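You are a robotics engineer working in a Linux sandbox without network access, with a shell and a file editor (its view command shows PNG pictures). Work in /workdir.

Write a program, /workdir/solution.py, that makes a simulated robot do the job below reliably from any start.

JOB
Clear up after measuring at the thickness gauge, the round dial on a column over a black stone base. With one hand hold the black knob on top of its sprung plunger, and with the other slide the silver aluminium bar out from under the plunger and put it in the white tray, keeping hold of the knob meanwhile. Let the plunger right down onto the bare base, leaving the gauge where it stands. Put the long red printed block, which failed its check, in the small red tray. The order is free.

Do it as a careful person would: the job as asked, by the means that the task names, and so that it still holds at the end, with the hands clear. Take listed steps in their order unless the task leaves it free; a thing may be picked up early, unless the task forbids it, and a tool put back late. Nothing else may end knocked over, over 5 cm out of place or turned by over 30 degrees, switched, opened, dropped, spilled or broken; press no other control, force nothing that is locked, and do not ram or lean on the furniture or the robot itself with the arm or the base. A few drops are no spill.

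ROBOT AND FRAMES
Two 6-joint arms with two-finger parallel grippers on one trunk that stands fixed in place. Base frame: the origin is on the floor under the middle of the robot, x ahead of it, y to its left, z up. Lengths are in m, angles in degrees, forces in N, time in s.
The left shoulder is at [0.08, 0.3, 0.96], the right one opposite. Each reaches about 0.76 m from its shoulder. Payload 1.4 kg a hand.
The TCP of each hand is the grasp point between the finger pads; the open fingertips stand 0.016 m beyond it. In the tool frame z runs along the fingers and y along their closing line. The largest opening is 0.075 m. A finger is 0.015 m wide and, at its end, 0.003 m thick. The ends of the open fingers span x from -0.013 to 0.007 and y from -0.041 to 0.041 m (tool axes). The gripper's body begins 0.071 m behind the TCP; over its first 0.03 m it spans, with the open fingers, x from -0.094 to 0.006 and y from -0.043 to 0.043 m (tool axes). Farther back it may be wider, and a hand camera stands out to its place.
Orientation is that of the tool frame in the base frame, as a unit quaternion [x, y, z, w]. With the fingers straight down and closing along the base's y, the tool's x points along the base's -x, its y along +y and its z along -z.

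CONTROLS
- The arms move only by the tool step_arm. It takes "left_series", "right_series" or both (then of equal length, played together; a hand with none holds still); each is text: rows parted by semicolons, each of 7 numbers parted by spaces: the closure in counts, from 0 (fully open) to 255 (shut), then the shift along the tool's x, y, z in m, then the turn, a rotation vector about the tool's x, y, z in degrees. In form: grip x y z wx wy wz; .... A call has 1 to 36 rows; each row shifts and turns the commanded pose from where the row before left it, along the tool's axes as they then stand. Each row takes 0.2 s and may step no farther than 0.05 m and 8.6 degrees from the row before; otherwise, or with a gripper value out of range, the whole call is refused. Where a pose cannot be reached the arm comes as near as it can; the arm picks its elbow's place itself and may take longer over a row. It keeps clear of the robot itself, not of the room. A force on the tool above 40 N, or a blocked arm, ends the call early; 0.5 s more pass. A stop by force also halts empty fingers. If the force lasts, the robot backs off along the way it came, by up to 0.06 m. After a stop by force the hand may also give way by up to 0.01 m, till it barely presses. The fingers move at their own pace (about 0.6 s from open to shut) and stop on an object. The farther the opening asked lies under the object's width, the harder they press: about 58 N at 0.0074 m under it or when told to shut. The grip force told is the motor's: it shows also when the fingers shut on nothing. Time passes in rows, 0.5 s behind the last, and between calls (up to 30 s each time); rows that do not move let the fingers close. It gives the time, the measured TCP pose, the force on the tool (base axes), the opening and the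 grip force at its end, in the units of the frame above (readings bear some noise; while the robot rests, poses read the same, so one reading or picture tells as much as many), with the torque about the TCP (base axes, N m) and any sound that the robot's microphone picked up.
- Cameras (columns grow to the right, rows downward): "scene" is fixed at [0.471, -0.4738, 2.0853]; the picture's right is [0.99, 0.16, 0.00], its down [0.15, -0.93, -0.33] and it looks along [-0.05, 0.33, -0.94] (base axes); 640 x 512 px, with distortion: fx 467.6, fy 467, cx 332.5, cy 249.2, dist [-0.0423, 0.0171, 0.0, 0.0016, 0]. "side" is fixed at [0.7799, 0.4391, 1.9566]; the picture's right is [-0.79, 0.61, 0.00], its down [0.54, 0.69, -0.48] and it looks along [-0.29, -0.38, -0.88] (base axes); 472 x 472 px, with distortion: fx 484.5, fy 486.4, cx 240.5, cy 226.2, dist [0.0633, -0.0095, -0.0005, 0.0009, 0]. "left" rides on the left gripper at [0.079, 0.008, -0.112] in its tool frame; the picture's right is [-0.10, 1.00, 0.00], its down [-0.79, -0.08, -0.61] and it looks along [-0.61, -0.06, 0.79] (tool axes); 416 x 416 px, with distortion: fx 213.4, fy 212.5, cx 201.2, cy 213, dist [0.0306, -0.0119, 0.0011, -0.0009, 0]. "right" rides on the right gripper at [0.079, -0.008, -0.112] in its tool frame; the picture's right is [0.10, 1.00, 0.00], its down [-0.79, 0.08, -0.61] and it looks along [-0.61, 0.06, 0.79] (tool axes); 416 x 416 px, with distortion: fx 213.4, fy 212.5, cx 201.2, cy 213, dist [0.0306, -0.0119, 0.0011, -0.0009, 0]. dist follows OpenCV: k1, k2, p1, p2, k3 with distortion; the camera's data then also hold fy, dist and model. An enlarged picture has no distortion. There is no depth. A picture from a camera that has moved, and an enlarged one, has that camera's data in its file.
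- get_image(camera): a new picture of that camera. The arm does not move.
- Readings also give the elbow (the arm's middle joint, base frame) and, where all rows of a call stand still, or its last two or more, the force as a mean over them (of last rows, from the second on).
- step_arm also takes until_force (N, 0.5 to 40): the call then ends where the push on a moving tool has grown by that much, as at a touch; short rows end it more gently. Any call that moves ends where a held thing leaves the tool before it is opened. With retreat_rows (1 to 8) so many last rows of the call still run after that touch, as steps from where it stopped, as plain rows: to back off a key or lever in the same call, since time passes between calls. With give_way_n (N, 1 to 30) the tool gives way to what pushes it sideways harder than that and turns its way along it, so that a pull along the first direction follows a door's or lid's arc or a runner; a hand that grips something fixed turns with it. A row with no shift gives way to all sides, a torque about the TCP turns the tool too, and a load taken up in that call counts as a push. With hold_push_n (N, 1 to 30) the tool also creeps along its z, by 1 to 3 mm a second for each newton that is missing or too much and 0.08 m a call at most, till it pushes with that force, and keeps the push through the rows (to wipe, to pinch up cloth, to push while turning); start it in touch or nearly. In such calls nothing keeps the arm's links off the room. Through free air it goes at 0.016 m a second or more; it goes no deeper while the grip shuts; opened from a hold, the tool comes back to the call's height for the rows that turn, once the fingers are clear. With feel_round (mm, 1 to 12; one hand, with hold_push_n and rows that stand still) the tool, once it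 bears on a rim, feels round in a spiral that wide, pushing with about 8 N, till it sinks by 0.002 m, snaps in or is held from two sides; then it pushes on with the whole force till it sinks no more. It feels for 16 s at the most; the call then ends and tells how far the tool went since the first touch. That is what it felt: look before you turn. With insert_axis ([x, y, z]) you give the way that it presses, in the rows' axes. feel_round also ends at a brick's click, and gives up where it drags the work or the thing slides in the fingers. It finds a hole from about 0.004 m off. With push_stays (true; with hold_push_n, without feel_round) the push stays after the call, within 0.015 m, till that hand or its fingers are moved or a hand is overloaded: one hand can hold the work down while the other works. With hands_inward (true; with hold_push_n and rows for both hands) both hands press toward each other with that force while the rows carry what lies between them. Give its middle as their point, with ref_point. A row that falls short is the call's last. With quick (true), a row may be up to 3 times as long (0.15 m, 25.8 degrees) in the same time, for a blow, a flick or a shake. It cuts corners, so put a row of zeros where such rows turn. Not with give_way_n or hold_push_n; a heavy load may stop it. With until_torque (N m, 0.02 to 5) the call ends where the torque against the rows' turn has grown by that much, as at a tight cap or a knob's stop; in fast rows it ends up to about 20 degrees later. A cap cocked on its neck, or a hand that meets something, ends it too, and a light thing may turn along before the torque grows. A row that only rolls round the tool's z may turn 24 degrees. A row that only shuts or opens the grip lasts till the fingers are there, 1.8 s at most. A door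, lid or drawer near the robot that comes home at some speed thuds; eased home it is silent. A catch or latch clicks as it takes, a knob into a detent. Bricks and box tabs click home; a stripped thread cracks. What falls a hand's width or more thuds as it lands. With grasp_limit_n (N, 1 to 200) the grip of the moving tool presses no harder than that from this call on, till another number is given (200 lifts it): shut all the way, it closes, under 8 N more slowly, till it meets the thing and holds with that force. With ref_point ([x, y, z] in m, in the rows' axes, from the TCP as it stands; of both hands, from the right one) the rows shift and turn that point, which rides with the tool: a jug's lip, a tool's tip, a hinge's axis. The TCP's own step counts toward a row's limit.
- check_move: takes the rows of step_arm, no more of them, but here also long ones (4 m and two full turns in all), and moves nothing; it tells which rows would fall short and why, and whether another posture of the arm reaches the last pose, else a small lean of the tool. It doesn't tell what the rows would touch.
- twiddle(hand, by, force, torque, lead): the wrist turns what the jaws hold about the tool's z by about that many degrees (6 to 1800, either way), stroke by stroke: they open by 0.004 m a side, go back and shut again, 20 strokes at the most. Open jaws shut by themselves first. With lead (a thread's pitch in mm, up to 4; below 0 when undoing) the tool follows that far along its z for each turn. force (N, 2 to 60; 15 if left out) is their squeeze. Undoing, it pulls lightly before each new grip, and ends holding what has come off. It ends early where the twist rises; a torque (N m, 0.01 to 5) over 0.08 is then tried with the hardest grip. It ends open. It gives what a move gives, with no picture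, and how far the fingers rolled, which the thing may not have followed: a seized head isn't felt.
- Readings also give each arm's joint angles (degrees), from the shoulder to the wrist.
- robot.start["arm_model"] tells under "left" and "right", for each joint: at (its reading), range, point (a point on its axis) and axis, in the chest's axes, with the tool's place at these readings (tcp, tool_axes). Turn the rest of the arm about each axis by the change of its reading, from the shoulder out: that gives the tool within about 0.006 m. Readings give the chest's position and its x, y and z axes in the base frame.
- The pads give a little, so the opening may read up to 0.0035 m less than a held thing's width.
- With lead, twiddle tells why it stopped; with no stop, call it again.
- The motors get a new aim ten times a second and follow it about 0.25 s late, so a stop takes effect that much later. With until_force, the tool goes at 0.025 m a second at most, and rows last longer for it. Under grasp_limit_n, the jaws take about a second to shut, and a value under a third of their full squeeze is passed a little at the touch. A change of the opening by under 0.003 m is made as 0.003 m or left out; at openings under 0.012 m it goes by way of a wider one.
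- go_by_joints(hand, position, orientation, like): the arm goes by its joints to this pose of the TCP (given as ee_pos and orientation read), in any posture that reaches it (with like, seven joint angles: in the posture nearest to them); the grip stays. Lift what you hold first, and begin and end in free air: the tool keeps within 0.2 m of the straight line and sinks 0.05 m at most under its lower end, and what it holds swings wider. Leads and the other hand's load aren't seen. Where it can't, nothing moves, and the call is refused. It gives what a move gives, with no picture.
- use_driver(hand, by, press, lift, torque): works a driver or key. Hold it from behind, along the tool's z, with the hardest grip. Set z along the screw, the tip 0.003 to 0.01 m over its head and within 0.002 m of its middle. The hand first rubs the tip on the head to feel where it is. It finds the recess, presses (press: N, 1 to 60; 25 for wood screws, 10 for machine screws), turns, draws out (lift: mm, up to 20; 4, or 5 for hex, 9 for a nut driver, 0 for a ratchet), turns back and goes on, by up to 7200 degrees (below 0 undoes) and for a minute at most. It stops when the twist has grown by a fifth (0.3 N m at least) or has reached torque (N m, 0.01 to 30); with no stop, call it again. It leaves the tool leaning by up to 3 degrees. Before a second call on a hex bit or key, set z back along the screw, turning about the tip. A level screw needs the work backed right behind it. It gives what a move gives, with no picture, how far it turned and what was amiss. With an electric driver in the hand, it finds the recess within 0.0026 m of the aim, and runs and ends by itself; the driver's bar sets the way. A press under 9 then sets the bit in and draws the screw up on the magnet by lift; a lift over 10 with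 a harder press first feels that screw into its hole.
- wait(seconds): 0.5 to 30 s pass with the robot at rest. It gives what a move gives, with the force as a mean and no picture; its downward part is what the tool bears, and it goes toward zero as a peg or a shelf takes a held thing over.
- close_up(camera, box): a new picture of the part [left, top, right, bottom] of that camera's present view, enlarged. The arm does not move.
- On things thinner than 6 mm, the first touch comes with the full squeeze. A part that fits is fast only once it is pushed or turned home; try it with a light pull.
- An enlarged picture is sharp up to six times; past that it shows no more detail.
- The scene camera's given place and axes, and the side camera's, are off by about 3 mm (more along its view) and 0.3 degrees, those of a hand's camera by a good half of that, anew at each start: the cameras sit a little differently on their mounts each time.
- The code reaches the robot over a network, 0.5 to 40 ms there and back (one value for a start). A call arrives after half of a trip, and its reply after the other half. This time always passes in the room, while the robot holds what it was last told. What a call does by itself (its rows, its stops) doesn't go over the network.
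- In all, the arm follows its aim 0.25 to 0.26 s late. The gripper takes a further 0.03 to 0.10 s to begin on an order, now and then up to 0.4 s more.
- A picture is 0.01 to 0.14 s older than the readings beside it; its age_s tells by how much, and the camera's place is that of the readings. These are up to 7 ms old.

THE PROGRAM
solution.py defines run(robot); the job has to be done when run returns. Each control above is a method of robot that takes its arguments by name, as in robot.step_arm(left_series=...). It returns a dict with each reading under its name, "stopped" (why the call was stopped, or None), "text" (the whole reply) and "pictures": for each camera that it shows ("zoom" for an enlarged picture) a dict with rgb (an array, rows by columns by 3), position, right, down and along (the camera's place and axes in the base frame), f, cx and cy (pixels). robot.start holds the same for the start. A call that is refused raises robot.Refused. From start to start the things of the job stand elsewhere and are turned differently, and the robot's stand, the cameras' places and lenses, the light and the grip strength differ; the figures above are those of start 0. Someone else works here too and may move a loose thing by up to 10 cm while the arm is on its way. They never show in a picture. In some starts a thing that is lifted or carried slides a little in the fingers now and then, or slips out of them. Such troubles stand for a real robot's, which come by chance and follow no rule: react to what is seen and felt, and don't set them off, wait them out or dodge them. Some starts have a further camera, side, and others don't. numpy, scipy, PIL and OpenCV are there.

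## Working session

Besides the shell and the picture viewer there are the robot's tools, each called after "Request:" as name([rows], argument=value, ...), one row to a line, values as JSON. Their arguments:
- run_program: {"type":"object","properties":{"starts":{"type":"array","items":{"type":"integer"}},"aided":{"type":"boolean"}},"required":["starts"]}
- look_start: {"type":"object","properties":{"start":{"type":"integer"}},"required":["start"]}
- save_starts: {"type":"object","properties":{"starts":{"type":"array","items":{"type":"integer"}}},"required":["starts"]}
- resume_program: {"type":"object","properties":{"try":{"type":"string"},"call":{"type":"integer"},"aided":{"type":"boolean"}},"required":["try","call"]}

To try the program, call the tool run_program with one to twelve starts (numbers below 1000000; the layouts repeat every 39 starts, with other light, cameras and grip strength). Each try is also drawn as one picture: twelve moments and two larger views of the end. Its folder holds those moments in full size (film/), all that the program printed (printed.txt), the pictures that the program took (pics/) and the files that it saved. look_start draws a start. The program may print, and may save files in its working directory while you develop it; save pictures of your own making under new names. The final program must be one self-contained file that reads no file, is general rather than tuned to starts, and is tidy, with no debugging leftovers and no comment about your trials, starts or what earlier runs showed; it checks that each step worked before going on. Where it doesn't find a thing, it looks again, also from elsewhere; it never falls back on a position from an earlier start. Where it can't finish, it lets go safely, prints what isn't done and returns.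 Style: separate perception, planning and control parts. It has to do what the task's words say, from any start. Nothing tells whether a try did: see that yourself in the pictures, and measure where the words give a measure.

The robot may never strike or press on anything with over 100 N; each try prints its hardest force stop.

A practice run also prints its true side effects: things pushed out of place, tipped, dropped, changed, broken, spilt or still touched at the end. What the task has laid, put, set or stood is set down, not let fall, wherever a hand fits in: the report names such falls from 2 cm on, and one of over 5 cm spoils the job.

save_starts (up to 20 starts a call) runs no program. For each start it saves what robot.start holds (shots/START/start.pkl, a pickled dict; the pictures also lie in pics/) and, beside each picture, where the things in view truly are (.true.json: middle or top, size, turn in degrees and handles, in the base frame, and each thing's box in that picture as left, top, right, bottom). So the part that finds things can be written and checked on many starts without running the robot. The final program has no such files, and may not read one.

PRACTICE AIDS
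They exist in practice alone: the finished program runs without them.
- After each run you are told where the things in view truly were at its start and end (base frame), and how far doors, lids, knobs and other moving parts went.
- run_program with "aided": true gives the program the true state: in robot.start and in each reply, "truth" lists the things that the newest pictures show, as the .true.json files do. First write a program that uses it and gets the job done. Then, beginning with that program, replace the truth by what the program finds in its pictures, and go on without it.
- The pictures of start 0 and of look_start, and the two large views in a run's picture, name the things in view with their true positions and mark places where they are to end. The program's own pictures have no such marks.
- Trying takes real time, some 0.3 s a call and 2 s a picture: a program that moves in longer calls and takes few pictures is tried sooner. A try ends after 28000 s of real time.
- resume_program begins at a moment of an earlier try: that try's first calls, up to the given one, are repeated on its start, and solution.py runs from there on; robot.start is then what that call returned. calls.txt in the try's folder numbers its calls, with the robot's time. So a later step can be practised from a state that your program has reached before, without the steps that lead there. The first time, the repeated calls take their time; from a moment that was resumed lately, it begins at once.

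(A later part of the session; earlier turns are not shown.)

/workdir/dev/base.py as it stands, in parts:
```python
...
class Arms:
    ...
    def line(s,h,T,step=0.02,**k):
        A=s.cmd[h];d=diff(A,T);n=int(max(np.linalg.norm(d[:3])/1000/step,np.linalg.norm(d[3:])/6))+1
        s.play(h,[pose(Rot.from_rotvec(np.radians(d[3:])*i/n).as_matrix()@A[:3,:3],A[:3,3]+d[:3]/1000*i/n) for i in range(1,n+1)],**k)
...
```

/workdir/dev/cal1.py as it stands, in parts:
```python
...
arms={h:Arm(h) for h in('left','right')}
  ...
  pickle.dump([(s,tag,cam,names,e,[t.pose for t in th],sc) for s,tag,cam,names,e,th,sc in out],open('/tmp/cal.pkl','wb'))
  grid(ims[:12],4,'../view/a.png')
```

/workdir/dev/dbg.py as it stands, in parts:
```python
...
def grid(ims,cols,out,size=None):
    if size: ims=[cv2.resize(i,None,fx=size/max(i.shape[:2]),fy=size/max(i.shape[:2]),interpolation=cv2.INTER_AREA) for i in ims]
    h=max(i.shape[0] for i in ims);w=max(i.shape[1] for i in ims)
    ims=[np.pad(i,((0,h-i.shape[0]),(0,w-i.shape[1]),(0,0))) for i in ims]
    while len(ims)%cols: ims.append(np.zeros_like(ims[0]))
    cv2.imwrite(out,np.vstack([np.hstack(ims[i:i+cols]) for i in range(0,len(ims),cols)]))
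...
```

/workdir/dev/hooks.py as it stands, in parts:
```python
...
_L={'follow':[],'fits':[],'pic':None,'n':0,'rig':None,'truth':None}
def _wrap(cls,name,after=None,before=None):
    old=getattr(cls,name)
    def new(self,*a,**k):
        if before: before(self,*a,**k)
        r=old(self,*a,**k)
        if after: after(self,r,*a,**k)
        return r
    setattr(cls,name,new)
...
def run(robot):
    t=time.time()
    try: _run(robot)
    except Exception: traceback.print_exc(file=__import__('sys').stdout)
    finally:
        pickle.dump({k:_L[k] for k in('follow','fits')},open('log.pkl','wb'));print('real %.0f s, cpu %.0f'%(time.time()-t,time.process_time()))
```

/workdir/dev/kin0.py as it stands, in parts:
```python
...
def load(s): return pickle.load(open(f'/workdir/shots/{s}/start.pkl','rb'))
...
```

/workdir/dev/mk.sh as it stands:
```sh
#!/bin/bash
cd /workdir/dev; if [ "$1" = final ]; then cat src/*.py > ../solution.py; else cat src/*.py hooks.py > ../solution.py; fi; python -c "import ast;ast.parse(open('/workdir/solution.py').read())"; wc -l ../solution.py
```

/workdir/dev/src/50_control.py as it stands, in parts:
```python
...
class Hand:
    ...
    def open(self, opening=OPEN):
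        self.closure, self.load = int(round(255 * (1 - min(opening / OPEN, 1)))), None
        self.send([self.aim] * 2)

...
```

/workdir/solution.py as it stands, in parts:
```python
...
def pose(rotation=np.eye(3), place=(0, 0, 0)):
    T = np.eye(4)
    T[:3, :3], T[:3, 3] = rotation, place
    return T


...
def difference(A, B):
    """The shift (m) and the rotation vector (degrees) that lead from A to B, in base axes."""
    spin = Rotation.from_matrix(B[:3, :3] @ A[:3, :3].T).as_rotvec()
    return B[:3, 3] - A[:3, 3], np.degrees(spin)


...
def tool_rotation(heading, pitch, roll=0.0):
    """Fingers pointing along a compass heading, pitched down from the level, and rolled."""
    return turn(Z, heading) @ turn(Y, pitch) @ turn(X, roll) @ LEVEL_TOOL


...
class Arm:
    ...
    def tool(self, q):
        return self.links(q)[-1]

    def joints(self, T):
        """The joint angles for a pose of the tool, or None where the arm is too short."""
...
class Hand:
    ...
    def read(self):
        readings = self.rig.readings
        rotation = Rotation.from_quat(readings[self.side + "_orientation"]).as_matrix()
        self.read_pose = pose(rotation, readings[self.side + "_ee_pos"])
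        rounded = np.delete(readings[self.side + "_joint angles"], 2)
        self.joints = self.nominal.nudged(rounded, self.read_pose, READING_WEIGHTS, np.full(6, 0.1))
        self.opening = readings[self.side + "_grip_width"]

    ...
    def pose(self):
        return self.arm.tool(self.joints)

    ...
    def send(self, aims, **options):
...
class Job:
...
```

Request:
run_program(starts=[8,0,3,12], aided=true)

```text
start 8: the program ran to its end; ended at 107 s after 76 calls; force stops 0; side effects: none; picture: runs/008_start8/film.png
truly, at the start (base frame, m): thickness gauge lifting knob middle [0.497, 0.03, 1.087], slid to 0.0195 (shut 0.0, open 0.04); profile offcut middle [0.502, 0.04, 0.91], turned -90.0 degrees; flake tray middle [0.586, 0.23, 0.88], turned -61.0 degrees; rough printed block middle [0.529, -0.163, 0.872], turned 106.0 degrees; red parts tray middle [0.586, -0.379, 0.873], turned -69.0 degrees; thickness gauge middle [0.53, 0.03, 0.975], turned -90.0 degrees; thickness gauge zero button middle [0.48, 0.03, 1.003], slid to -0.0 (shut 0.0, open 0.003); assembly bench prints drawer middle [0.646, -0.42, 0.745], slid to 0.0 (shut 0.0, open 0.33); assembly bench fittings drawer middle [0.646, 0.13, 0.745], slid to 0.0 (shut 0.0, open 0.33); thickness gauge power switch middle [0.56, 0.03, 1.037], turned to -12.0 degrees (shut -12.0, open 12.0); printed gear middle [0.76, 0.32, 0.869], turned -90.0 degrees; ribbon roll middle [0.78, -0.29, 0.881], turned -90.0 degrees; battery cell middle [0.765, -0.41, 0.869], turned -90.0 degrees; ribbon roll middle [0.78, -0.2, 0.881], turned -90.0 degrees; printed knob middle [0.75, -0.12, 0.871], turned -90.0 degrees; printed housing middle [0.78, 0.41, 0.869], turned -90.0 degrees
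truly, at the end (base frame, m): thickness gauge lifting knob middle [0.497, 0.03, 1.087], slid to 0.0195 (shut 0.0, open 0.04); profile offcut middle [0.502, 0.04, 0.91], turned -90.0 degrees; flake tray middle [0.586, 0.23, 0.88], turned -61.0 degrees; rough printed block middle [0.589, -0.38, 0.876], turned 22.0 degrees; red parts tray middle [0.59, -0.379, 0.873], turned -68.0 degrees; thickness gauge zero button middle [0.48, 0.03, 1.003], slid to -0.0 (shut 0.0, open 0.003); thickness gauge middle [0.53, 0.03, 0.975], turned -90.0 degrees; thickness gauge power switch middle [0.56, 0.03, 1.037], turned to -12.0 degrees (shut -12.0, open 12.0); assembly bench prints drawer middle [0.646, -0.42, 0.745], slid to 0.0 (shut 0.0, open 0.33); assembly bench fittings drawer middle [0.646, 0.13, 0.745], slid to 0.0 (shut 0.0, open 0.33); printed gear middle [0.76, 0.32, 0.869], turned -90.0 degrees
truly, parts that move: thickness gauge lifting knob slides from 0 (shut) to 40 (open) mm: 19.5 at the start, 19.5 to 19.5 on the way, 19.5 at the end; thickness gauge zero button slides from 0 (shut) to 3 (open) mm: -0 at the start, -0 to -0 on the way, -0 at the end; assembly bench prints drawer slides from 0 (shut) to 330 (open) mm: 0 at the start, 0 to 0 on the way, 0 at the end; assembly bench fittings drawer slides from 0 (shut) to 330 (open) mm: 0 at the start, 0 to 0 on the way, 0 at the end; thickness gauge power switch turns from -12 (shut) to 12 (open) degrees: -12 at the start, -12 to -12 on the way, -12 at the end; first printed roller bearing slides from 0 (shut) to 6 (open) mm: 0 at the start, 0 to 0 on the way, 0 at the end; second printed roller bearing slides from 0 (shut) to 6 (open) mm: 0 at the start, 0 to 0 on the way, 0 at the end
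.1  2. ] [ 0.5 -1.   0.1] own [ 0.2  0.1 -0.2]
  21.4 pick right,block,red tray
  21.4 view right,block
  25.0   look#10 r block True [0.88] [295] corr [-1.5 -3.9  1.4] [-0.5  0.9 -0.6] own [-0.   0.3  0.1]
  28.6 align right,block
  30.1    settle r 1 [-0.8 -1.2 -3.5] -> [ 0.3  0.4 -0.8] 0.4
  30.1   look#11 r block True [0.86] [306] corr [-0.4  2.2 -0.4] [-0.1 -0.   0.2] own [ 0.  -0.2 -0. ]
  36.4    settle r 4 [ 0.7 -2.  -0.4] -> [-1.5 -0.6 -1.5] 0.8
  36.4   look#12 r block True [0.85] [331] corr [-0.3  0.7 -0.4] [-0.   0.1  0.1] own [ 0.  -0.3 -0.1]
  38.4    settle r 0 [ 0.4 -0.5 -0.6] -> [ 0.4 -0.5 -0.6] 0.4
  38.4 take right,block
  40.3    grip r (40,) 39.1 38.5
place [-67.8325  48.8317] 2.750664127268949 grasp [-0.8  0.   0.7]
  49.1   look#13 r red tray True [0.69 0.94] [291  73] corr [4.8 2.7 1. ] [ 1.1 -1.2  0.5] own [ 0.1  0.  -0.2 -0.   0.1  0.1 -0.1  0.  -0.3]
  58.6    settle r 4 [-2.4 -2.   1.7] -> [-3.5 -1.  -3.2] 2.4
  58.6   look#14 r red tray True [0.64 0.86] [346  98] corr [ 0.1 -2.7 -1.6] [-1.1  0.4 -0.3] own [ 0.1 -0.  -0.   0.1 -0.   0.2 -0.1  0.2  0.2]
  67.4    settle r 4 [3.4 1.4 5.1] -> [ 2.  -1.5  1.3] 2.2
  67.4   look#15 r red tray True [0.67 0.87] [264 119] corr [-0.5  1.3  1.5] [ 0.2 -0.4  0.4] own [-0.   0.3  0.2  0.  -0.1 -0.   0.4 -0.2 -0.5]
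  75.4    settle r 4 [-1.2  0.6 -3.5] -> [-2.  -1.3 -1.3] 1.5
  75.4   look#16 r red tray True [0.62 0.87] [292 129] corr [ 0.   0.1 -0.7] [-0.1 -0.1 -0. ] own [-0.  0.  0. -0.  0. -0.  0. -0. -0.]
  83.3    settle r 4 [ 1.1  2.  -0.9] -> [2.8 1.7 0. ] 2.1
  83.3   look#17 r red tray True [0.66 0.88] [304 117] corr [ 0.1  1.1 -0.1] [0.5 0.1 0.1] own [-0.1 -0.2 -0.2 -0.  -0.  -0.1 -0.1 -0.1  0.1]
  91.5    settle r 4 [-1.7 -1.6 -3.4] -> [-4.1 -1.1 -5.8] 2.8
  91.5   look#18 r red tray True [0.65 0.85] [312 123] corr [-0.2 -1.1  0.3] [-0.2  0.1 -0.1] own [ 0.1  0.1  0.2  0.  -0.   0.1 -0.1  0.2  0.2]
  91.5 lay right,red tray
  93.4   look#19 r red tray True [0.64 0.89] [264 124] corr [ 0.2  0.6 -0.1] [ 0.  -0.1  0.1] own [-0.1 -0.1 -0.  -0.   0.  -0.1 -0.  -0.3 -0.3]
  93.4 align right,red tray
  95.5    settle r 1 [ 2.3  0.2 -7.1] -> [1.1 0.  0.1] 1.0
  95.5   look#20 r red tray True [0.66 0.88] [278 131] corr [0.5 0.5 0.1] [ 0.  -0.1  0.2] own [ 0.  -0.2 -0.  -0.  -0.   0.1 -0.1 -0.1 -0.2]
 100.7    settle r 2 [-0.7 -2.8 -5. ] -> [-1.7  0.3 -1.7] 0.8
 100.7 let_go right
 103.9 park right
 107.3   examine#21 scene red tray 0.56 [ 0.595 -0.379  0.873] -68 [0.56]
real 338 s, cpu 17

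start 0: the program ran to its end; ended at 38 s after 25 calls; force stops 0; side effects: rough block is still touched; picture: runs/008_start0/film.png
truly, at the start (base frame, m): thickness gauge lifting knob middle [0.497, -0.02, 1.087], slid to 0.0195 (shut 0.0, open 0.04); profile offcut middle [0.502, -0.01, 0.91], turned -90.0 degrees; flake tray middle [0.555, 0.307, 0.88], turned 165.0 degrees; rough printed block middle [0.493, -0.326, 0.872], turned -7.0 degrees; red parts tray middle [0.586, -0.488, 0.873], turned 111.0 degrees; thickness gauge middle [0.53, -0.02, 0.975], turned -90.0 degrees; assembly bench prints drawer middle [0.646, -0.47, 0.745], slid to 0.0 (shut 0.0, open 0.33); thickness gauge power switch middle [0.56, -0.02, 1.037], turned to -12.0 degrees (shut -12.0, open 12.0); assembly bench fittings drawer middle [0.646, 0.08, 0.745], slid to 0.0 (shut 0.0, open 0.33); printed gear middle [0.76, 0.27, 0.869], turned -90.0 degrees; printed knob middle [0.75, -0.17, 0.871], turned -90.0 degrees; ribbon roll middle [0.78, -0.34, 0.881], turned -90.0 degrees; ribbon roll middle [0.78, -0.25, 0.881], turned -90.0 degrees; printed housing middle [0.78, 0.36, 0.869], turned -90.0 degrees; battery cell middle [0.765, -0.46, 0.869], turned -90.0 degrees; first printed roller bearing middle [0.79, 0.18, 0.879], slid to 0.0 (shut 0.0, open 0.006)
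truly, at the end (base frame, m): thickness gauge lifting knob middle [0.497, -0.02, 1.087], slid to 0.0195 (shut 0.0, open 0.04); profile offcut middle [0.502, -0.01, 0.91], turned -90.0 degrees; flake tray middle [0.555, 0.307, 0.88], turned 165.0 degrees; rough printed block middle [0.494, -0.325, 0.893], turned -6.0 degrees; red parts tray middle [0.586, -0.488, 0.873], turned 111.0 degrees; assembly bench prints drawer middle [0.646, -0.47, 0.745], slid to 0.0 (shut 0.0, open 0.33); ribbon roll middle [0.78, -0.34, 0.881], turned -90.0 degrees; ribbon roll middle [0.78, -0.25, 0.881], turned -90.0 degrees; battery cell middle [0.765, -0.46, 0.869], turned -90.0 degrees; printed knob middle [0.75, -0.17, 0.871], turned -90.0 degrees; thickness gauge middle [0.53, -0.02, 0.975], turned -90.0 degrees; thickness gauge power switch middle [0.56, -0.02, 1.037], turned to -12.0 degrees (shut -12.0, open 12.0); battery cell middle [0.765, -0.55, 0.869], turned -90.0 degrees; battery cell middle [0.82, -0.46, 0.869], turned -90.0 degrees; unfinished test cube middle [0.82, -0.14, 0.867], turned -72.0 degrees; layer-shifted test cube middle [0.801, -0.092, 0.87], turned -81.0 degrees
truly, parts that move: thickness gauge lifting knob slides from 0 (shut) to 40 (open) mm: 19.5 at the start, 19.5 to 19.5 on the way, 19.5 at the end; assembly bench prints drawer slides from 0 (shut) to 330 (open) mm: 0 at the start, 0 to 0 on the way, 0 at the end; thickness gauge power switch turns from -12 (shut) to 12 (open) degrees: -12 at the start, -12 to -12 on the way, -12 at the end; assembly bench fittings drawer slides from 0 (shut) to 330 (open) mm: 0 at the start, 0 to 0 on the way, 0 at the end; first printed roller bearing slides from 0 (shut) to 6 (open) mm: 0 at the start, 0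 to 0 on the way, 0 at the end; first printed housing brass insert slides from 0 (shut) to 6 (open) mm: 0 at the start, 0 to 0 on the way, 0 at the end; assembly bench swatches drawer slides from 0 (shut) to 330 (open) mm: 0 at the start, 0 to 0 on the way, 0 at the end; second printed roller bearing slides from 0 (shut) to 6 (open) mm: 0 at the start, 0 to 0 on the way, 0 at the end
   4.3 locate gauge
   4.3   examine#0 scene gauge 0.74 [ 0.524 -0.014  0.975] 0 [0.74 0.8  0.75]
   4.3 locate red tray
   4.3   examine#1 scene red tray 0.73 [ 0.583 -0.482  0.873] -69 [0.73]
   4.3 locate white tray
   4.3   examine#2 scene white tray 0.79 [0.547 0.315 0.88 ] 75 [0.79]
   4.3 locate block
   4.3   examine#3 scene block 0.89 [ 0.488 -0.32   0.872] 84 [0.89]
   4.3 view right,red tray
  15.3   mount right 0.81 [ 2.2 -2.2  0.4]
  15.3   look#5 r red tray True [0.79] [345] corr [-8.2 11.2  0.3] [-2.9  1.9  1.6] own [ 0.3 -0.5 -0.2]
  17.9   look#6 r red tray True [0.68] [429] corr [ 1.9 -1.  -3.2] [ 0.  -0.3 -0.2] own [-0.2  0.1  0.1]
  20.9   look#7 r red tray True [0.73] [435] corr [-2.2 -0.5  1.7] [-0.  -0.3 -0.3] own [ 0.2 -0.   0. ]
  20.9 pick right,block,red tray
  20.9 view right,block
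  27.6   look#8 r block True [0.89] [342] corr [ 2.2 -1.9  2.1] [-1.7  0.2  0.3] own [-0.2 -0.  -0.2]
  31.4 align right,block
  31.4    settle r 0 [-0.   0.7 -0.1] -> [-0.   0.7 -0.1] 0.3
  31.4   look#9 r block True [0.9] [293] corr [ 1.4 -1.2 -1.1] [ 0.3 -0.2  0.1] own [-0.1  0.1 -0.1]
  33.4    settle r 0 [-1.5  0.8 -0.1] -> [-1.5  0.8 -0.1] 0.4
  33.4 take right,block
  35.8    grip r (40,) 39.3 34.8
place [-68.8164  54.0435] 2.7249992539236487 grasp [-0.8 -0.   0.6]
  37.8 SETBACK the right arm does not reach that far
Traceback (most recent call last):
  File "solution.py", line 1674, in run
    try: _run(robot)
         ~~~~^^^^^^^
  File "solution.py", line 1609, in run
    Job(robot).run()
    ~~~~~~~~~~~~~~^^
  File "solution.py", line 1700, in _exp
    self.travel(hand,q if joint_room(q)>2 else hand.arm.joints(over(0.035)));E.look(hand,tray)
    ~~~~~~~~~~~^^^^^^^^^^^^^^^^^^^^^^^^^^^^^^^^^^^^^^^^^^^^^^^^^^^^^^^^^^^^^
  File "solution.py", line 1397, in travel
    raise Setback(f"the {hand.side} arm does not reach that far")
<run_path>.Setback: the right arm does not reach that far
real 108 s, cpu 13

start 3: the program ran to its end; ended at 54 s after 39 calls; force stops 0; side effects: none; picture: runs/008_start3/film.png
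truly, at the start (base frame, m): thickness gauge lifting knob middle [0.497, -0.02, 1.087], slid to 0.0195 (shut 0.0, open 0.04); profile offcut middle [0.502, -0.01, 0.91], turned -90.0 degrees; flake tray middle [0.552, 0.258, 0.88], turned -61.0 degrees; rough printed block middle [0.674, -0.244, 0.872], turned -173.0 degrees; red parts tray middle [0.532, -0.374, 0.873], turned 4.0 degrees; thickness gauge middle [0.53, -0.02, 0.975], turned -90.0 degrees; thickness gauge zero button middle [0.48, -0.02, 1.003], slid to -0.0 (shut 0.0, open 0.003); assembly bench prints drawer middle [0.646, -0.47, 0.745], slid to 0.0 (shut 0.0, open 0.33); assembly bench fittings drawer middle [0.646, 0.08, 0.745], slid to 0.0 (shut 0.0, open 0.33); thickness gauge power switch middle [0.56, -0.02, 1.037], turned to -12.0 degrees (shut -12.0, open 12.0); printed gear middle [0.76, 0.27, 0.869], turned -90.0 degrees; printed knob middle [0.75, -0.17, 0.871], turned -90.0 degrees; ribbon roll middle [0.78, -0.34, 0.881], turned -90.0 degrees; ribbon roll middle [0.78, -0.25, 0.881], turned -90.0 degrees; printed housing middle [0.78, 0.36, 0.869], turned -90.0 degrees; battery cell middle [0.765, -0.46, 0.869], turned -90.0 degrees
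truly, at the end (base frame, m): thickness gauge lifting knob middle [0.497, -0.02, 1.087], slid to 0.0195 (shut 0.0, open 0.04); profile offcut middle [0.502, -0.01, 0.91], turned -90.0 degrees; flake tray middle [0.552, 0.258, 0.88], turned -61.0 degrees; rough printed block middle [0.628, -0.272, 0.872], turned 148.0 degrees; red parts tray middle [0.532, -0.374, 0.873], turned 4.0 degrees; ribbon roll middle [0.78, -0.25, 0.881], turned -90.0 degrees; ribbon roll middle [0.78, -0.34, 0.881], turned -90.0 degrees; printed knob middle [0.75, -0.17, 0.871], turned -90.0 degrees; battery cell middle [0.765, -0.46, 0.869], turned -90.0 degrees; unfinished test cube middle [0.82, -0.14, 0.867], turned -72.0 degrees; assembly bench prints drawer middle [0.646, -0.47, 0.745], slid to 0.0 (shut 0.0, open 0.33); battery cell middle [0.82, -0.46, 0.869], turned -90.0 degrees; layer-shifted test cube middle [0.801, -0.092, 0.87], turned -81.0 degrees; thickness gauge middle [0.53, -0.02, 0.975], turned -90.0 degrees; thickness gauge power switch middle [0.56, -0.02, 1.037], turned to -12.0 degrees (shut -12.0, open 12.0); battery cell middle [0.765, -0.55, 0.869], turned -90.0 degrees
truly, parts that move: thickness gauge lifting knob slides from 0 (shut) to 40 (open) mm: 19.5 at the start, 19.5 to 19.5 on the way, 19.5 at the end; thickness gauge zero button slides from 0 (shut) to 3 (open) mm: -0 at the start, -0 to -0 on the way, -0 at the end; assembly bench prints drawer slides from 0 (shut) to 330 (open) mm: 0 at the start, 0 to 0 on the way, 0 at the end; assembly bench fittings drawer slides from 0 (shut) to 330 (open) mm: 0 at the start, 0 to 0 on the way, 0 at the end; thickness gauge power switch turns from -12 (shut) to 12 (open) degrees: -12 at the start, -12 to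 -12 on the way, -12 at the end; first printed roller bearing slides from 0 (shut) to 6 (open) mm: 0 at the start, 0 to 0 on the way, 0 at the end; first printed housing brass insert slides from 0 (shut) to 6 (open) mm: 0 at the start, 0 to 0 on the way, 0 at the end; second printed roller bearing slides from 0 (shut) to 6 (open) mm: 0 at the start, 0 to 0 on the way, 0 at the end
4] [575] corr [ 0.4 -0.7 -1.9] [ 0.8  0.6 -0.3] own [-0.2  0.2  0. ]
  22.6   look#8 r red tray True [0.63] [439] corr [-1.7  0.2  1.4] [-0.3  0.  -0.3] own [ 0.2 -0.1  0.2]
  22.6 pick right,block,red tray
  22.6 view right,block
  25.7   look#9 r block True [0.9] [261] corr [-0.8  0.2  0.5] [-0.2  0.8  0. ] own [-0.2 -0.1 -0.1]
  28.7 align right,block
  37.9    settle r 6 [ 1.5  1.5 -0.8] -> [-3.9  1.5 -9.1] 4.2
  37.9   look#10 r block True [0.89] [269] corr [-1.3  2.3 -1.2] [-0.   0.5  0.4] own [-0.  -0.1 -0.1]
  41.1    settle r 1 [ 3.4 -0.1  4. ] -> [-0.1 -0.2 -0.6] 0.4
  41.1   look#11 r block True [0.87] [299] corr [-0.  -0.  -0.1] [-0.1  0.1 -0.1] own [-0.1 -0.   0. ]
  46.1    settle r 2 [ 0.9 -1.1 -1.9] -> [-0.6 -1.5  1.1] 0.9
  46.1 take right,block
  47.4    grip r (40,) 69.2 39.0
place [-86.0748  48.6556] 2.6247818569171883 grasp [ 0. -1.  0.]
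  53.7   !! stopped in row 13 (right hand): the held thing left the tool; the commanded pose is now the measured one ['stopped: stopped in row 13 (right hand): the held thing left the tool; the commanded pose is now the measured one']
  53.7 SETBACK the right arm was stopped: stopped in row 13 (right hand): the held thing left the tool; the commanded pose is now the measured one
Traceback (most recent call last):
  File "solution.py", line 1674, in run
    try: _run(robot)
         ~~~~^^^^^^^
  File "solution.py", line 1609, in run
    Job(robot).run()
    ~~~~~~~~~~~~~~^^
  File "solution.py", line 1700, in _exp
    self.travel(hand,q if joint_room(q)>2 else hand.arm.joints(over(0.035)));E.look(hand,tray)
    ~~~~~~~~~~~^^^^^^^^^^^^^^^^^^^^^^^^^^^^^^^^^^^^^^^^^^^^^^^^^^^^^^^^^^^^^
  File "solution.py", line 1400, in travel
    hand.move(low_path(*way) or find_path(*way, 0.012), CARRY)
    ~~~~~~~~~^^^^^^^^^^^^^^^^^^^^^^^^^^^^^^^^^^^^^^^^^^^^^^^^^
  File "solution.py", line 1319, in move
    self.follow(eased(self.arm, path, pace))
    ~~~~~~~~~~~^^^^^^^^^^^^^^^^^^^^^^^^^^^^^
  File "solution.py", line 1620, in new
    r=old(self,*a,**k)
  File "solution.py", line 1313, in follow
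    self.send([self.nominal.tool(order) for order in orders + orders[-1:]])
    ~~~~~~~~~^^^^^^^^^^^^^^^^^^^^^^^^^^^^^^^^^^^^^^^^^^^^^^^^^^^^^^^^^^^^^^
  File "solution.py", line 1300, in send
    raise Setback(f"the {self.side} arm was stopped: {stopped}")
<run_path>.Setback: the right arm was stopped: stopped in row 13 (right hand): the held thing left the tool; the commanded pose is now the measured one
real 148 s, cpu 12

start 12: the program ran to its end; ended at 41 s after 34 calls; force stops 0; side effects: rough block is still touched; picture: runs/008_start12/film.png
truly, at the start (base frame, m): thickness gauge lifting knob middle [0.497, 0.03, 1.087], slid to 0.0195 (shut 0.0, open 0.04); profile offcut middle [0.502, 0.04, 0.91], turned -90.0 degrees; flake tray middle [0.637, 0.346, 0.88], turned -78.0 degrees; rough printed block middle [0.545, -0.214, 0.872], turned -180.0 degrees; red parts tray middle [0.541, -0.359, 0.873], turned -6.0 degrees; thickness gauge middle [0.53, 0.03, 0.975], turned -90.0 degrees; assembly bench prints drawer middle [0.646, -0.42, 0.745], slid to 0.0 (shut 0.0, open 0.33); assembly bench fittings drawer middle [0.646, 0.13, 0.745], slid to 0.0 (shut 0.0, open 0.33); thickness gauge power switch middle [0.56, 0.03, 1.037], turned to -12.0 degrees (shut -12.0, open 12.0); printed gear middle [0.76, 0.32, 0.869], turned -90.0 degrees; ribbon roll middle [0.78, -0.29, 0.881], turned -90.0 degrees; battery cell middle [0.765, -0.41, 0.869], turned -90.0 degrees; ribbon roll middle [0.78, -0.2, 0.881], turned -90.0 degrees; second printed housing brass insert middle [0.78, 0.41, 0.881], slid to 0.0 (shut 0.0, open 0.006); printed housing middle [0.78, 0.41, 0.869], turned -90.0 degrees; printed knob middle [0.75, -0.12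, 0.871], turned -90.0 degrees
truly, at the end (base frame, m): thickness gauge lifting knob middle [0.497, 0.03, 1.087], slid to 0.0195 (shut 0.0, open 0.04); profile offcut middle [0.502, 0.04, 0.91], turned -90.0 degrees; flake tray middle [0.637, 0.346, 0.88], turned -78.0 degrees; rough printed block middle [0.543, -0.213, 0.892], turned -179.0 degrees; red parts tray middle [0.541, -0.359, 0.873], turned -6.0 degrees; printed knob middle [0.75, -0.12, 0.871], turned -90.0 degrees; ribbon roll middle [0.78, -0.2, 0.881], turned -90.0 degrees; ribbon roll middle [0.78, -0.29, 0.881], turned -90.0 degrees; thickness gauge middle [0.53, 0.03, 0.975], turned -90.0 degrees; thickness gauge power switch middle [0.56, 0.03, 1.037], turned to -12.0 degrees (shut -12.0, open 12.0); battery cell middle [0.765, -0.41, 0.869], turned -90.0 degrees; unfinished test cube middle [0.82, -0.09, 0.867], turned -72.0 degrees; layer-shifted test cube middle [0.801, -0.042, 0.87], turned -81.0 degrees; battery cell middle [0.82, -0.41, 0.869], turned -90.0 degrees; test cube middle [0.82, 0.01, 0.87], turned -90.0 degrees; battery cell middle [0.765, -0.5, 0.869], turned -90.0 degrees
truly, parts that move: thickness gauge lifting knob slides from 0 (shut) to 40 (open) mm: 19.5 at the start, 19.5 to 19.5 on the way, 19.5 at the end; assembly bench prints drawer slides from 0 (shut) to 330 (open) mm: 0 at the start, 0 to 0 on the way, 0 at the end; assembly bench fittings drawer slides from 0 (shut) to 330 (open) mm: 0 at the start, 0 to 0 on the way, 0 at the end; thickness gauge power switch turns from -12 (shut) to 12 (open) degrees: -12 at the start, -12 to -12 on the way, -12 at the end; second printed housing brass insert slides from 0 (shut) to 6 (open) mm: 0 at the start, 0 to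 0 on the way, 0 at the end; first printed roller bearing slides from 0 (shut) to 6 (open) mm: 0 at the start, 0 to 0 on the way, 0 at the end; second printed roller bearing slides from 0 (shut) to 6 (open) mm: 0 at the start, 0 to 0 on the way, 0 at the end; thickness gauge zero button slides from 0 (shut) to 3 (open) mm: -0 at the start, -0 to -0 on the way, -0 at the end
   4.3 locate gauge
   4.3   examine#0 scene gauge 0.79 [0.526 0.031 0.975] 0 [0.79 0.79 0.66]
   4.3 locate red tray
   4.3   examine#1 scene red tray 0.53 [ 0.538 -0.359  0.873] -6 [0.53]
   4.3   examine#2 scene red tray 0.31 [ 0.547 -0.214  0.873] -89 [0.31]
   4.3   examine#3 scene red tray 0.18 [ 0.558 -0.371  0.873] -80 [0.18]
   4.3   examine#4 scene red tray 0.31 [ 0.548 -0.372  0.873] 84 [0.31]
   4.3   examine#5 scene red tray 0.53 [ 0.538 -0.359  0.873] -5 [0.53]
   4.3   examine#6 scene red tray 0.25 [ 0.523 -0.206  0.873] 0 [0.28]
   4.3   examine#7 scene red tray 0.32 [ 0.544 -0.358  0.873] 6 [0.32]
   4.3   examine#8 scene red tray 0.18 [0.917 0.196 0.873] -90 [0.34]
   4.3 locate white tray
   4.3   examine#9 scene white tray 0.67 [0.633 0.347 0.88 ] 12 [0.67]
   4.3 locate block
   4.3   examine#10 scene block 0.94 [ 0.542 -0.213  0.872] -90 [0.94]
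   4.3 view right,red tray
  17.2   mount right 0.82 [ 0.  -0.3 -2. ]
  17.2   look#12 r red tray True [0.67] [436] corr [-6.3  1.6  0.1] [ 0.2  0.7 -1. ] own [ 0.2 -0.1  0.5]
  19.1   look#13 r red tray True [0.63] [572] corr [ 0.6  1.2 -0.6] [ 0.2 -0.5 -0.1] own [ 0.1 -0.1  0.1]
  21.6   look#14 r red tray True [0.71] [492] corr [-0.4 -1.  -2.6] [ 0.4  1.1 -0.4] own [-0.3  0.1  0. ]
  24.7   look#15 r red tray True [0.69] [485] corr [-0.3  0.6  2.3] [-0.3 -0.5 -0.3] own [ 0.1 -0.1  0.2]
  24.7 pick right,block,red tray
  24.7 view right,block
  31.2   look#16 r block True [0.87] [336] corr [ 0.6 -2.6 -0. ] [-2.   0.1 -0.3] own [-0.  -0.1  0.3]
  35.1 align right,block
  35.1    settle r 0 [ 0.5  0.  -1.2] -> [ 0.5  0.  -1.2] 0.6
  35.1   look#17 r block True [0.82] [283] corr [-0.1 -0.3 -0.9] [-0.1 -0.1 -0.1] own [ 0. -0.  0.]
  37.1    settle r 0 [-1.5 -0.   0.9] -> [-1.5 -0.   0.9] 0.6
  37.1 take right,block
  39.0    grip r (40,) 39.3 33.1
Traceback (most recent call last):
  File "solution.py", line 1674, in run
    try: _run(robot)
         ~~~~^^^^^^^
  File "solution.py", line 1609, in run
    Job(robot).run()
    ~~~~~~~~~~~~~~^^
  File "solution.py", line 1694, in _exp
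    print('place',heading_and_pitch(near),cost,'grasp',np.round(hand.load.pose[:3,0],1))
                  ~~~~~~~~~~~~~~~~~^^^^^^
  File "solution.py", line 319, in heading_and_pitch
    ahead = np.cross(T[:3, 1], Z)
                     ~^^^^^^^
TypeError: 'NoneType' object is not subscriptable
real 122 s, cpu 16
```

```bash
cd /workdir/dev; export OMP_NUM_THREADS=1 OPENBLAS_NUM_THREADS=1; cat > fl.py <<'EOF'
from cal1 import *
d=sorted(glob.glob('/workdir/runs/'+sys.argv[1]+'*'))[-1];L=pickle.load(open(d+'/log.pkl','rb'));last={};lo={}
t0,t1=map(float,sys.argv[2:4]) if len(sys.argv)>2 else (0,1e9)
f=lambda v:' '.join('%4d'%round(100*x) for x in np.clip(v,-9.9,9.9))
for side,t,post,q,way,sag,order,cl,F in L['follow']:
    if t0<=t<=t1:
        A=arms[side]
        print(side[0],t,'%2d'%len(post),'dO',f(order-lo.get(side,order)),'|dq',f(q-last.get(side,q)),'|lag',f(order-q),'|err',f(q-post[-1]))
    last[side]=q;lo[side]=order
EOF
python fl.py 008_start8 49 101
```

```text
r 49.1 30 dO -990  990 -990  990  990  990 |dq -990  990 -990  990  990  990 |lag  -19  164 -259  126   58   69 |err   -3 -162  231 -162  -28  -56
r 52.6 12 dO   60 -691  990 -990  218  100 |dq   30 -423  990 -914  188  152 |lag   11 -104  103  -93   89   17 |err   11  158 -272  148  -30   52
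r 54.1  1 dO  -54   -6    1  106   16  -66 |dq  -26  -34  100   42   44  -14 |lag  -17  -75    4  -28   61  -36 |err  -12  -28   99    6   27   -4
r 55.6  1 dO   53  -15  -84 -102    8   60 |dq   28    6 -228   17   21   34 |lag    8  -96  148 -148   48  -10 |err   11   12 -204   51   21   29
r 57.1  1 dO  -44  128   72  133  -65  -59 |dq  -16   88   99   95   -7  -40 |lag  -20  -57  121 -110   -9  -28 |err   -9   74   56   47    8  -29
r 58.6  1 dO   48 -100 -111 -101   64   58 |dq   21  -64  -50 -126    3   38 |lag    8  -93   59  -85   51   -9 |err   10  -51  -12  -80   -2   28
r 61.4  8 dO  -64 -387  990 -763 -232 -172 |dq  -35 -402  990 -804 -155 -166 |lag  -22  -78  -18  -44  -26  -14 |err   -7  -30  164  -65   21  -42
r 62.9  1 dO   53   -9 -123  -38    1   66 |dq   21  -12 -130  -28  -16   31 |lag   11  -76  -11  -54   -9   20 |err    8   -2  -97   10  -17   21
r 64.4  1 dO  -48  114   83  109   -6  -56 |dq  -17   -8  123   47  -19  -12 |lag  -21   46  -52    8    4  -23 |err   -7  -13  101   11  -18   -6
r 65.9  1 dO   -1 -119  -87 -113   57   62 |dq   -2    3 -181   -5   22   35 |lag  -19  -76   42  -99   38    4 |err   -3    8 -153   41   16   27
r 67.4  1 dO   44  124   80  121  -65  -56 |dq   23    3  130   18  -11  -26 |lag    2   45   -8    3  -16  -26 |err   18   -9   94  -20    3  -18
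r 69.3  3 dO  -69  199 -254   70   -2  158 |dq  -45  220 -304  132  -21   81 |lag  -22   24   41  -59    3   51 |err  -11   18 -111   56  -18  -27
r 70.8  1 dO    1   12   75   30  -13   -6 |dq   -5   45   15  100   -4   21 |lag  -17   -8  102 -129   -5   24 |err   -9   38   -4   87    3   20
r 72.3  1 dO   45    8 -113  -92    3   16 |dq   19    1    8 -222   -5    6 |lag   10   -1  -19    1    2   34 |err   11    4   29 -174   -7   -5
r 73.9  1 dO  -42 -115  116  101   67  -71 |dq  -21  -30   92   98    2  -18 |lag  -11  -85    5    3   67  -19 |err  -16  -24   75   16  -11   -4
r 75.4  1 dO   47  -15  -89  -85    3   60 |dq   30  -26  -42  -41   22   44 |lag    6  -74  -42  -41   48   -3 |err   19  -18  -20  -22   16   39
r 77.2  4 dO  -47  185 -402  429   11  -66 |dq  -33   22 -302  309    6  -65 |lag   -8   89 -141   79   53   -4 |err  -21  -59   94  -56    0  -44
r 78.8  1 dO   51  -15   28 -100  -66   49 |dq   29   78 -206   96  -16   10 |lag   14   -4   93 -118    3   35 |err   11   75 -206  110   -6    4
r 80.3  1 dO  -48   29   49  122   -4    2 |dq  -24   35  156    1  -11   33 |lag  -10   -9  -14    4    9    5 |err  -13   28  135  -19   -9   31
r 81.8  1 dO   48 -117  -92 -113   68   16 |dq   30  -39 -108  -34   43   36 |lag    8  -86    1  -74   35  -15 |err   19  -24  -65    3   28   30
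r 83.3  1 dO  -44   -4   87   98    7  -55 |dq  -26  -30   90   41    6  -23 |lag  -10  -60   -2  -18   36  -47 |err  -17  -33   74   15    7  -16
r 85.4  5 dO   41  -88  446 -490   18  -29 |dq   24  -17  238 -311   17  -30 |lag    8 -131  207 -197   38  -46 |err   17   61 -186  113    0   -6
r 86.9  1 dO  -56  116   19   85   -1    1 |dq  -28  -25  210  -74    2  -12 |lag  -21   11   16  -38   34  -34 |err  -11  -32  191  -89    4  -12
r 88.4  1 dO   48 -129  -62 -129    5   60 |dq   26  -25  -23 -104    8   28 |lag    1  -93  -24  -63   31   -1 |err   14  -16    7  -72    4   20
r 90.0  1 dO  -45   -7  101   88    7  -58 |dq  -25  -23   55   48   -1  -15 |lag  -18  -77   22  -22   40  -44 |err  -16  -21   46    8   -7   -7
r 91.5  1 dO   46   -9  -87  -83   -5    1 |dq   25   -1 -137  -12    1   -3 |lag    3  -85   71  -93   34  -41 |err   14    1 -126    3    3   -6
r 93.4  2 dO  -42   -3 -145  267  -98  -40 |dq  -18   -1  -72  220  -26  -47 |lag  -21  -87   -2  -46  -37  -34 |err  -12    3   36   24   16   -8
r 95.5  1 dO  -10  136  130 -131  -21   82 |dq  -12   25  105 -117  -43   40 |lag  -20   24   23  -60  -15    8 |err   -5    0   75  -49  -17   12
r 97.6  5 dO   46 -151  550 -509  105   58 |dq   28  -28  380 -362   22   70 |lag   -2 -100  194 -206   67   -4 |err   21   13 -148  132  -31   16
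r 99.2  1 dO  -67  126   32   -6   -4    2 |dq  -47  -14  241 -182    0    1 |lag  -22   41  -15  -31   63   -3 |err  -20  -30  209 -176    4   -1
r 100.7  1 dO   51 -133  -59  -59   15  -60 |dq   22   11 -145   51   27  -20 |lag    8 -104   70 -140   51  -44 |err    5   26 -113   57   13  -16
```

```bash
cd /workdir/dev; export OMP_NUM_THREADS=1 OPENBLAS_NUM_THREADS=1; cat > fl2.py <<'EOF'
from cal1 import *
rows=[]
for d in sorted(glob.glob('/workdir/runs/008*')):
    L=pickle.load(open(d+'/log.pkl','rb'))
    for side,t,post,q,way,sag,order,cl,F in L['follow']:
        if side=='right': rows.append((int(d.split('start')[1]),t,len(post),*q,*(order-q),*way,cl))
R=np.array(rows)
import matplotlib;matplotlib.use('Agg');import matplotlib.pyplot as plt
f,ax=plt.subplots(2,3,figsize=(15,8))
for j,a in enumerate(ax.ravel()):
    for w,c in((1,'r'),(-1,'b')):
        for lng,m in((1,'o'),(0,'x')):
            k=(R[:,15+j]==w)&((R[:,2]>1)==lng);a.plot(R[k,5],R[k,9+j],m,color=c,ms=5)
    a.set_title(f'J{j+1} lag vs q3');a.grid()
plt.tight_layout();plt.savefig('../view/a.png',dpi=80)
EOF
python fl2.py; python fl.py 008_start3 28 47; sed -n 60,64p ../runs/008_start8/calls.txt | cut -c1-600
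```

```text
r 28.7  4 dO  -46  990 -990  253  -16   -7 |dq  -21  990 -990  221  -25  -21 |lag   -8   78  -30    0  -12  -22 |err  -15  -59   92  -33   -9  -14
r 30.2  1 dO   47  -13   29  -97   -5    0 |dq   23   23  -13  -78   -2  -13 |lag   17   42   12  -20  -15   -9 |err   11   18  -14  -60    0  -17
r 31.7  1 dO  -45    6   94   74    4   57 |dq  -29    6  105   46    0   30 |lag    1   42    1    7  -11   18 |err  -20    5   97   25   -4   24
r 33.3  1 dO   50 -125 -109 -106   -5    7 |dq   24   -5  -27  -78  -18   10 |lag   27  -78  -81  -20    2   15 |err    8   11   21  -35  -14   10
r 34.8  1 dO  -47   -7  -13   -7   60  -58 |dq  -25   -8  -63  -28   47  -34 |lag    4  -76  -31    1   15   -9 |err  -15    2  -44  -32   39  -29
r 36.3  1 dO   59    2   94  104  -56   55 |dq   35  -17   45   92  -51   21 |lag   29  -58   17   13   10   25 |err   11  -18   29   48  -40   13
r 37.9  1 dO  -56   -6  -91  -72   56    1 |dq  -25   -5 -149    0   58   14 |lag   -2  -59   74  -58    8   12 |err   -5   -4 -139   16   46   17
r 39.6  3 dO  -10  150   98   88  -47   10 |dq   -8   19  147   13  -19   -2 |lag   -4   72   26   17  -21   24 |err    0  -23   97   -1  -13   -7
r 41.1  1 dO   -3 -124  -89 -108   -1   -1 |dq  -12   -4  -49  -43  -33   14 |lag    5  -47  -14  -47   11    9 |err   -9    3  -21   -6  -36   13
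r 43.0  5 dO   44  158  503 -457   74  -61 |dq   28    9  449 -453   56  -32 |lag   22  102   40  -52   29  -19 |err   20  -39   30    3   27  -23
r 44.6  1 dO  -51    7   12   -4    1    3 |dq  -23   46   23  -11   13   -3 |lag   -6   64   29  -45   17  -13 |err  -12   38   11   -6   12   -6
r 46.1  1 dO   48 -110 -115  -21  -61   60 |dq   26   -6  -18  -51  -12    8 |lag   16  -40  -68  -15  -32   39 |err   14    5   10  -32   -3    2
60 85.4 s step_arm
61 86.9 s step_arm
62 88.4 s step_arm
63 90.0 s step_arm
64 91.5 s step_armTraceback (most recent call last):
  File "/workdir/dev/fl2.py", line 8, in <module>
    import matplotlib;matplotlib.use('Agg');import matplotlib.pyplot as plt
    ^^^^^^^^^^^^^^^^^
ModuleNotFoundError: No module named 'matplotlib'
```

```bash
cd /workdir/dev; export OMP_NUM_THREADS=1 OPENBLAS_NUM_THREADS=1; cat > fl2.py <<'EOF'
from cal1 import *
rows=[]
for d in sorted(glob.glob('/workdir/runs/'+sys.argv[1]+'*')):
    L=pickle.load(open(d+'/log.pkl','rb'))
    for side,t,post,q,way,sag,order,cl,F in L['follow']:
        rows.append((int(d.split('start')[1]),t,len(post),*q,*(order-q),*way,cl))
R=np.array(rows);ims=[]
for j in range(6):
    im=np.full((300,460,3),255,np.uint8)
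    for v in(-2,-1,0,1,2): cv2.line(im,(0,150-v*60),(460,150-v*60),(200,200,200) if v else (0,0,0))
    for v in range(20,120,20): cv2.line(im,(v*4,0),(v*4,300),(200,200,200));cv2.putText(im,str(v),(v*4,295),0,0.4,(0,0,0))
    for r in R:
        cv2.circle(im,(int(r[5]*4),int(150-r[9+j]*60)),3,(0,0,255) if r[15+j]>0 else (255,0,0),-1 if r[2]>1 else 1)
    cv2.putText(im,f'J{j+1}',(5,15),0,0.6,(0,0,0));ims.append(im)
grid(ims,3,'../view/a.png')
EOF
python fl2.py 008
```

```text
(no output)
```

View /workdir/view/a.png

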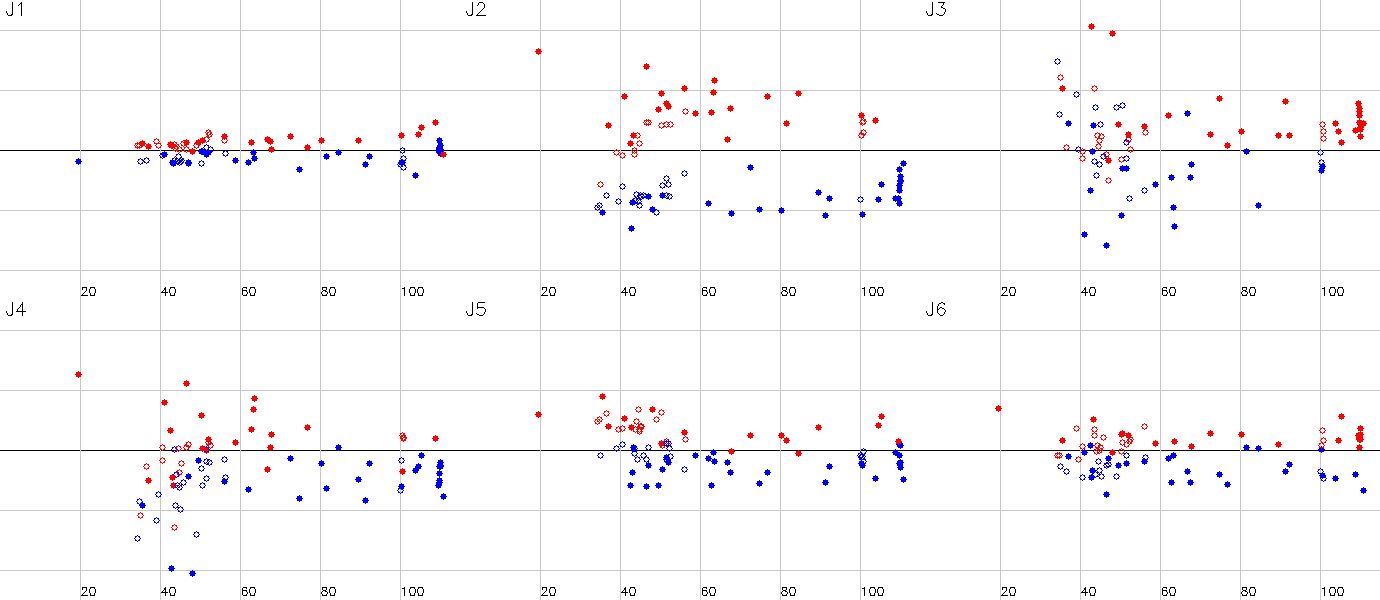

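```bash
cd /workdir/dev; python - <<'EOF'
s=open('hooks.py').read()
s=s.replace("def _wrap(cls","_F=open('log.txt','w');_print=print\ndef print(*a,**k):\n    k.pop('file',None);_print(*a,file=_F,**k);_F.flush()\ndef _wrap(cls",1)
s=s.replace("except Exception: traceback.print_exc(file=__import__('sys').stdout)","except Exception as e: traceback.print_exc(file=_F);_print('CRASH',repr(e))")
open('hooks.py','w').write(s)
EOF
cat > x2.py <<'EOF'

def _exp(self):
    hand=self.right;A=hand.nominal
    f=lambda v:' '.join('%4d'%round(100*x) for x in np.clip(v,-9.9,9.9))
    def go(q,n,still,tag):
        hand.send([A.tool(o) for o in np.linspace(hand.order,q,n+1)[1:]]+[A.tool(q)]*still);hand.order=q
        print(tag,n,still,'lag',f(q-hand.joints),'mm',np.round(1000*difference(A.tool(q),hand.read_pose)[0],1))
    q0=A.joints(pose(tool_rotation(0,50),(0.675,-0.3,0.93)));print(q0)
    go(q0,20,0,'to')
    for k in range(3): go(q0,1,2,'still')
    w=np.array([0,1,-2,1,0,0.])
    for a in(-4,4):
        go(q0+a*w,6,3,'weak%d'%a);go(q0,3,0,'back')
        for k in range(3): go(q0,1,1,'still')
    for j in(2,3):
        for a in(0.3,0.6,0.9,1.2,1.5,1.2,0.9,0.6,0.3,0,-0.3,-0.6,0):
            go(q0+a*np.eye(6)[j],2,0,'J%d %.1f'%(j+1,a))
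Job.run=_exp
EOF
./mk.sh; cat x2.py >> ../solution.py
```

```text
1680 ../solution.py
```

Request:
run_program(starts=[8], aided=true)

```text
start 8: the program ran to its end; ended at 44 s after 40 calls; force stops 0; side effects: none; picture: runs/009_start8/film.png
truly, at the start (base frame, m): thickness gauge lifting knob middle [0.497, 0.03, 1.087], slid to 0.0195 (shut 0.0, open 0.04); profile offcut middle [0.502, 0.04, 0.91], turned -90.0 degrees; flake tray middle [0.586, 0.23, 0.88], turned -61.0 degrees; rough printed block middle [0.529, -0.163, 0.872], turned 106.0 degrees; red parts tray middle [0.586, -0.379, 0.873], turned -69.0 degrees; thickness gauge middle [0.53, 0.03, 0.975], turned -90.0 degrees; thickness gauge zero button middle [0.48, 0.03, 1.003], slid to -0.0 (shut 0.0, open 0.003); assembly bench prints drawer middle [0.646, -0.42, 0.745], slid to 0.0 (shut 0.0, open 0.33); assembly bench fittings drawer middle [0.646, 0.13, 0.745], slid to 0.0 (shut 0.0, open 0.33); thickness gauge power switch middle [0.56, 0.03, 1.037], turned to -12.0 degrees (shut -12.0, open 12.0); printed gear middle [0.76, 0.32, 0.869], turned -90.0 degrees; ribbon roll middle [0.78, -0.29, 0.881], turned -90.0 degrees; battery cell middle [0.765, -0.41, 0.869], turned -90.0 degrees; ribbon roll middle [0.78, -0.2, 0.881], turned -90.0 degrees; printed knob middle [0.75, -0.12, 0.871], turned -90.0 degrees; printed housing middle [0.78, 0.41, 0.869], turned -90.0 degrees
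truly, at the end (base frame, m): thickness gauge lifting knob middle [0.497, 0.03, 1.087], slid to 0.0195 (shut 0.0, open 0.04); profile offcut middle [0.502, 0.04, 0.91], turned -90.0 degrees; flake tray middle [0.586, 0.23, 0.88], turned -61.0 degrees; rough printed block middle [0.529, -0.163, 0.872], turned 106.0 degrees; red parts tray middle [0.586, -0.379, 0.873], turned -69.0 degrees; ribbon roll middle [0.78, -0.29, 0.881], turned -90.0 degrees; ribbon roll middle [0.78, -0.2, 0.881], turned -90.0 degrees; battery cell middle [0.765, -0.41, 0.869], turned -90.0 degrees; battery cell middle [0.82, -0.41, 0.869], turned -90.0 degrees; printed knob middle [0.75, -0.12, 0.871], turned -90.0 degrees; assembly bench prints drawer middle [0.646, -0.42, 0.745], slid to 0.0 (shut 0.0, open 0.33); battery cell middle [0.765, -0.5, 0.869], turned -90.0 degrees; battery cell middle [0.82, -0.5, 0.869], turned -90.0 degrees; unfinished test cube middle [0.82, -0.09, 0.867], turned -72.0 degrees; layer-shifted test cube middle [0.801, -0.042, 0.87], turned -81.0 degrees; tag printer print button middle [0.964, -0.26, 0.948], slid to -0.0 (shut 0.0, open 0.003)
truly, parts that move: thickness gauge lifting knob slides from 0 (shut) to 40 (open) mm: 19.5 at the start, 19.5 to 19.5 on the way, 19.5 at the end; thickness gauge zero button slides from 0 (shut) to 3 (open) mm: -0 at the start, -0 to -0 on the way, -0 at the end; assembly bench prints drawer slides from 0 (shut) to 330 (open) mm: 0 at the start, 0 to 0 on the way, 0 at the end; assembly bench fittings drawer slides from 0 (shut) to 330 (open) mm: 0 at the start, 0 to 0 on the way, 0 at the end; thickness gauge power switch turns from -12 (shut) to 12 (open) degrees: -12 at the start, -12 to -12 on the way, -12 at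 the end; tag printer print button slides from 0 (shut) to 3 (open) mm: -0 at the start, -0 to -0 on the way, -0 at the end
```

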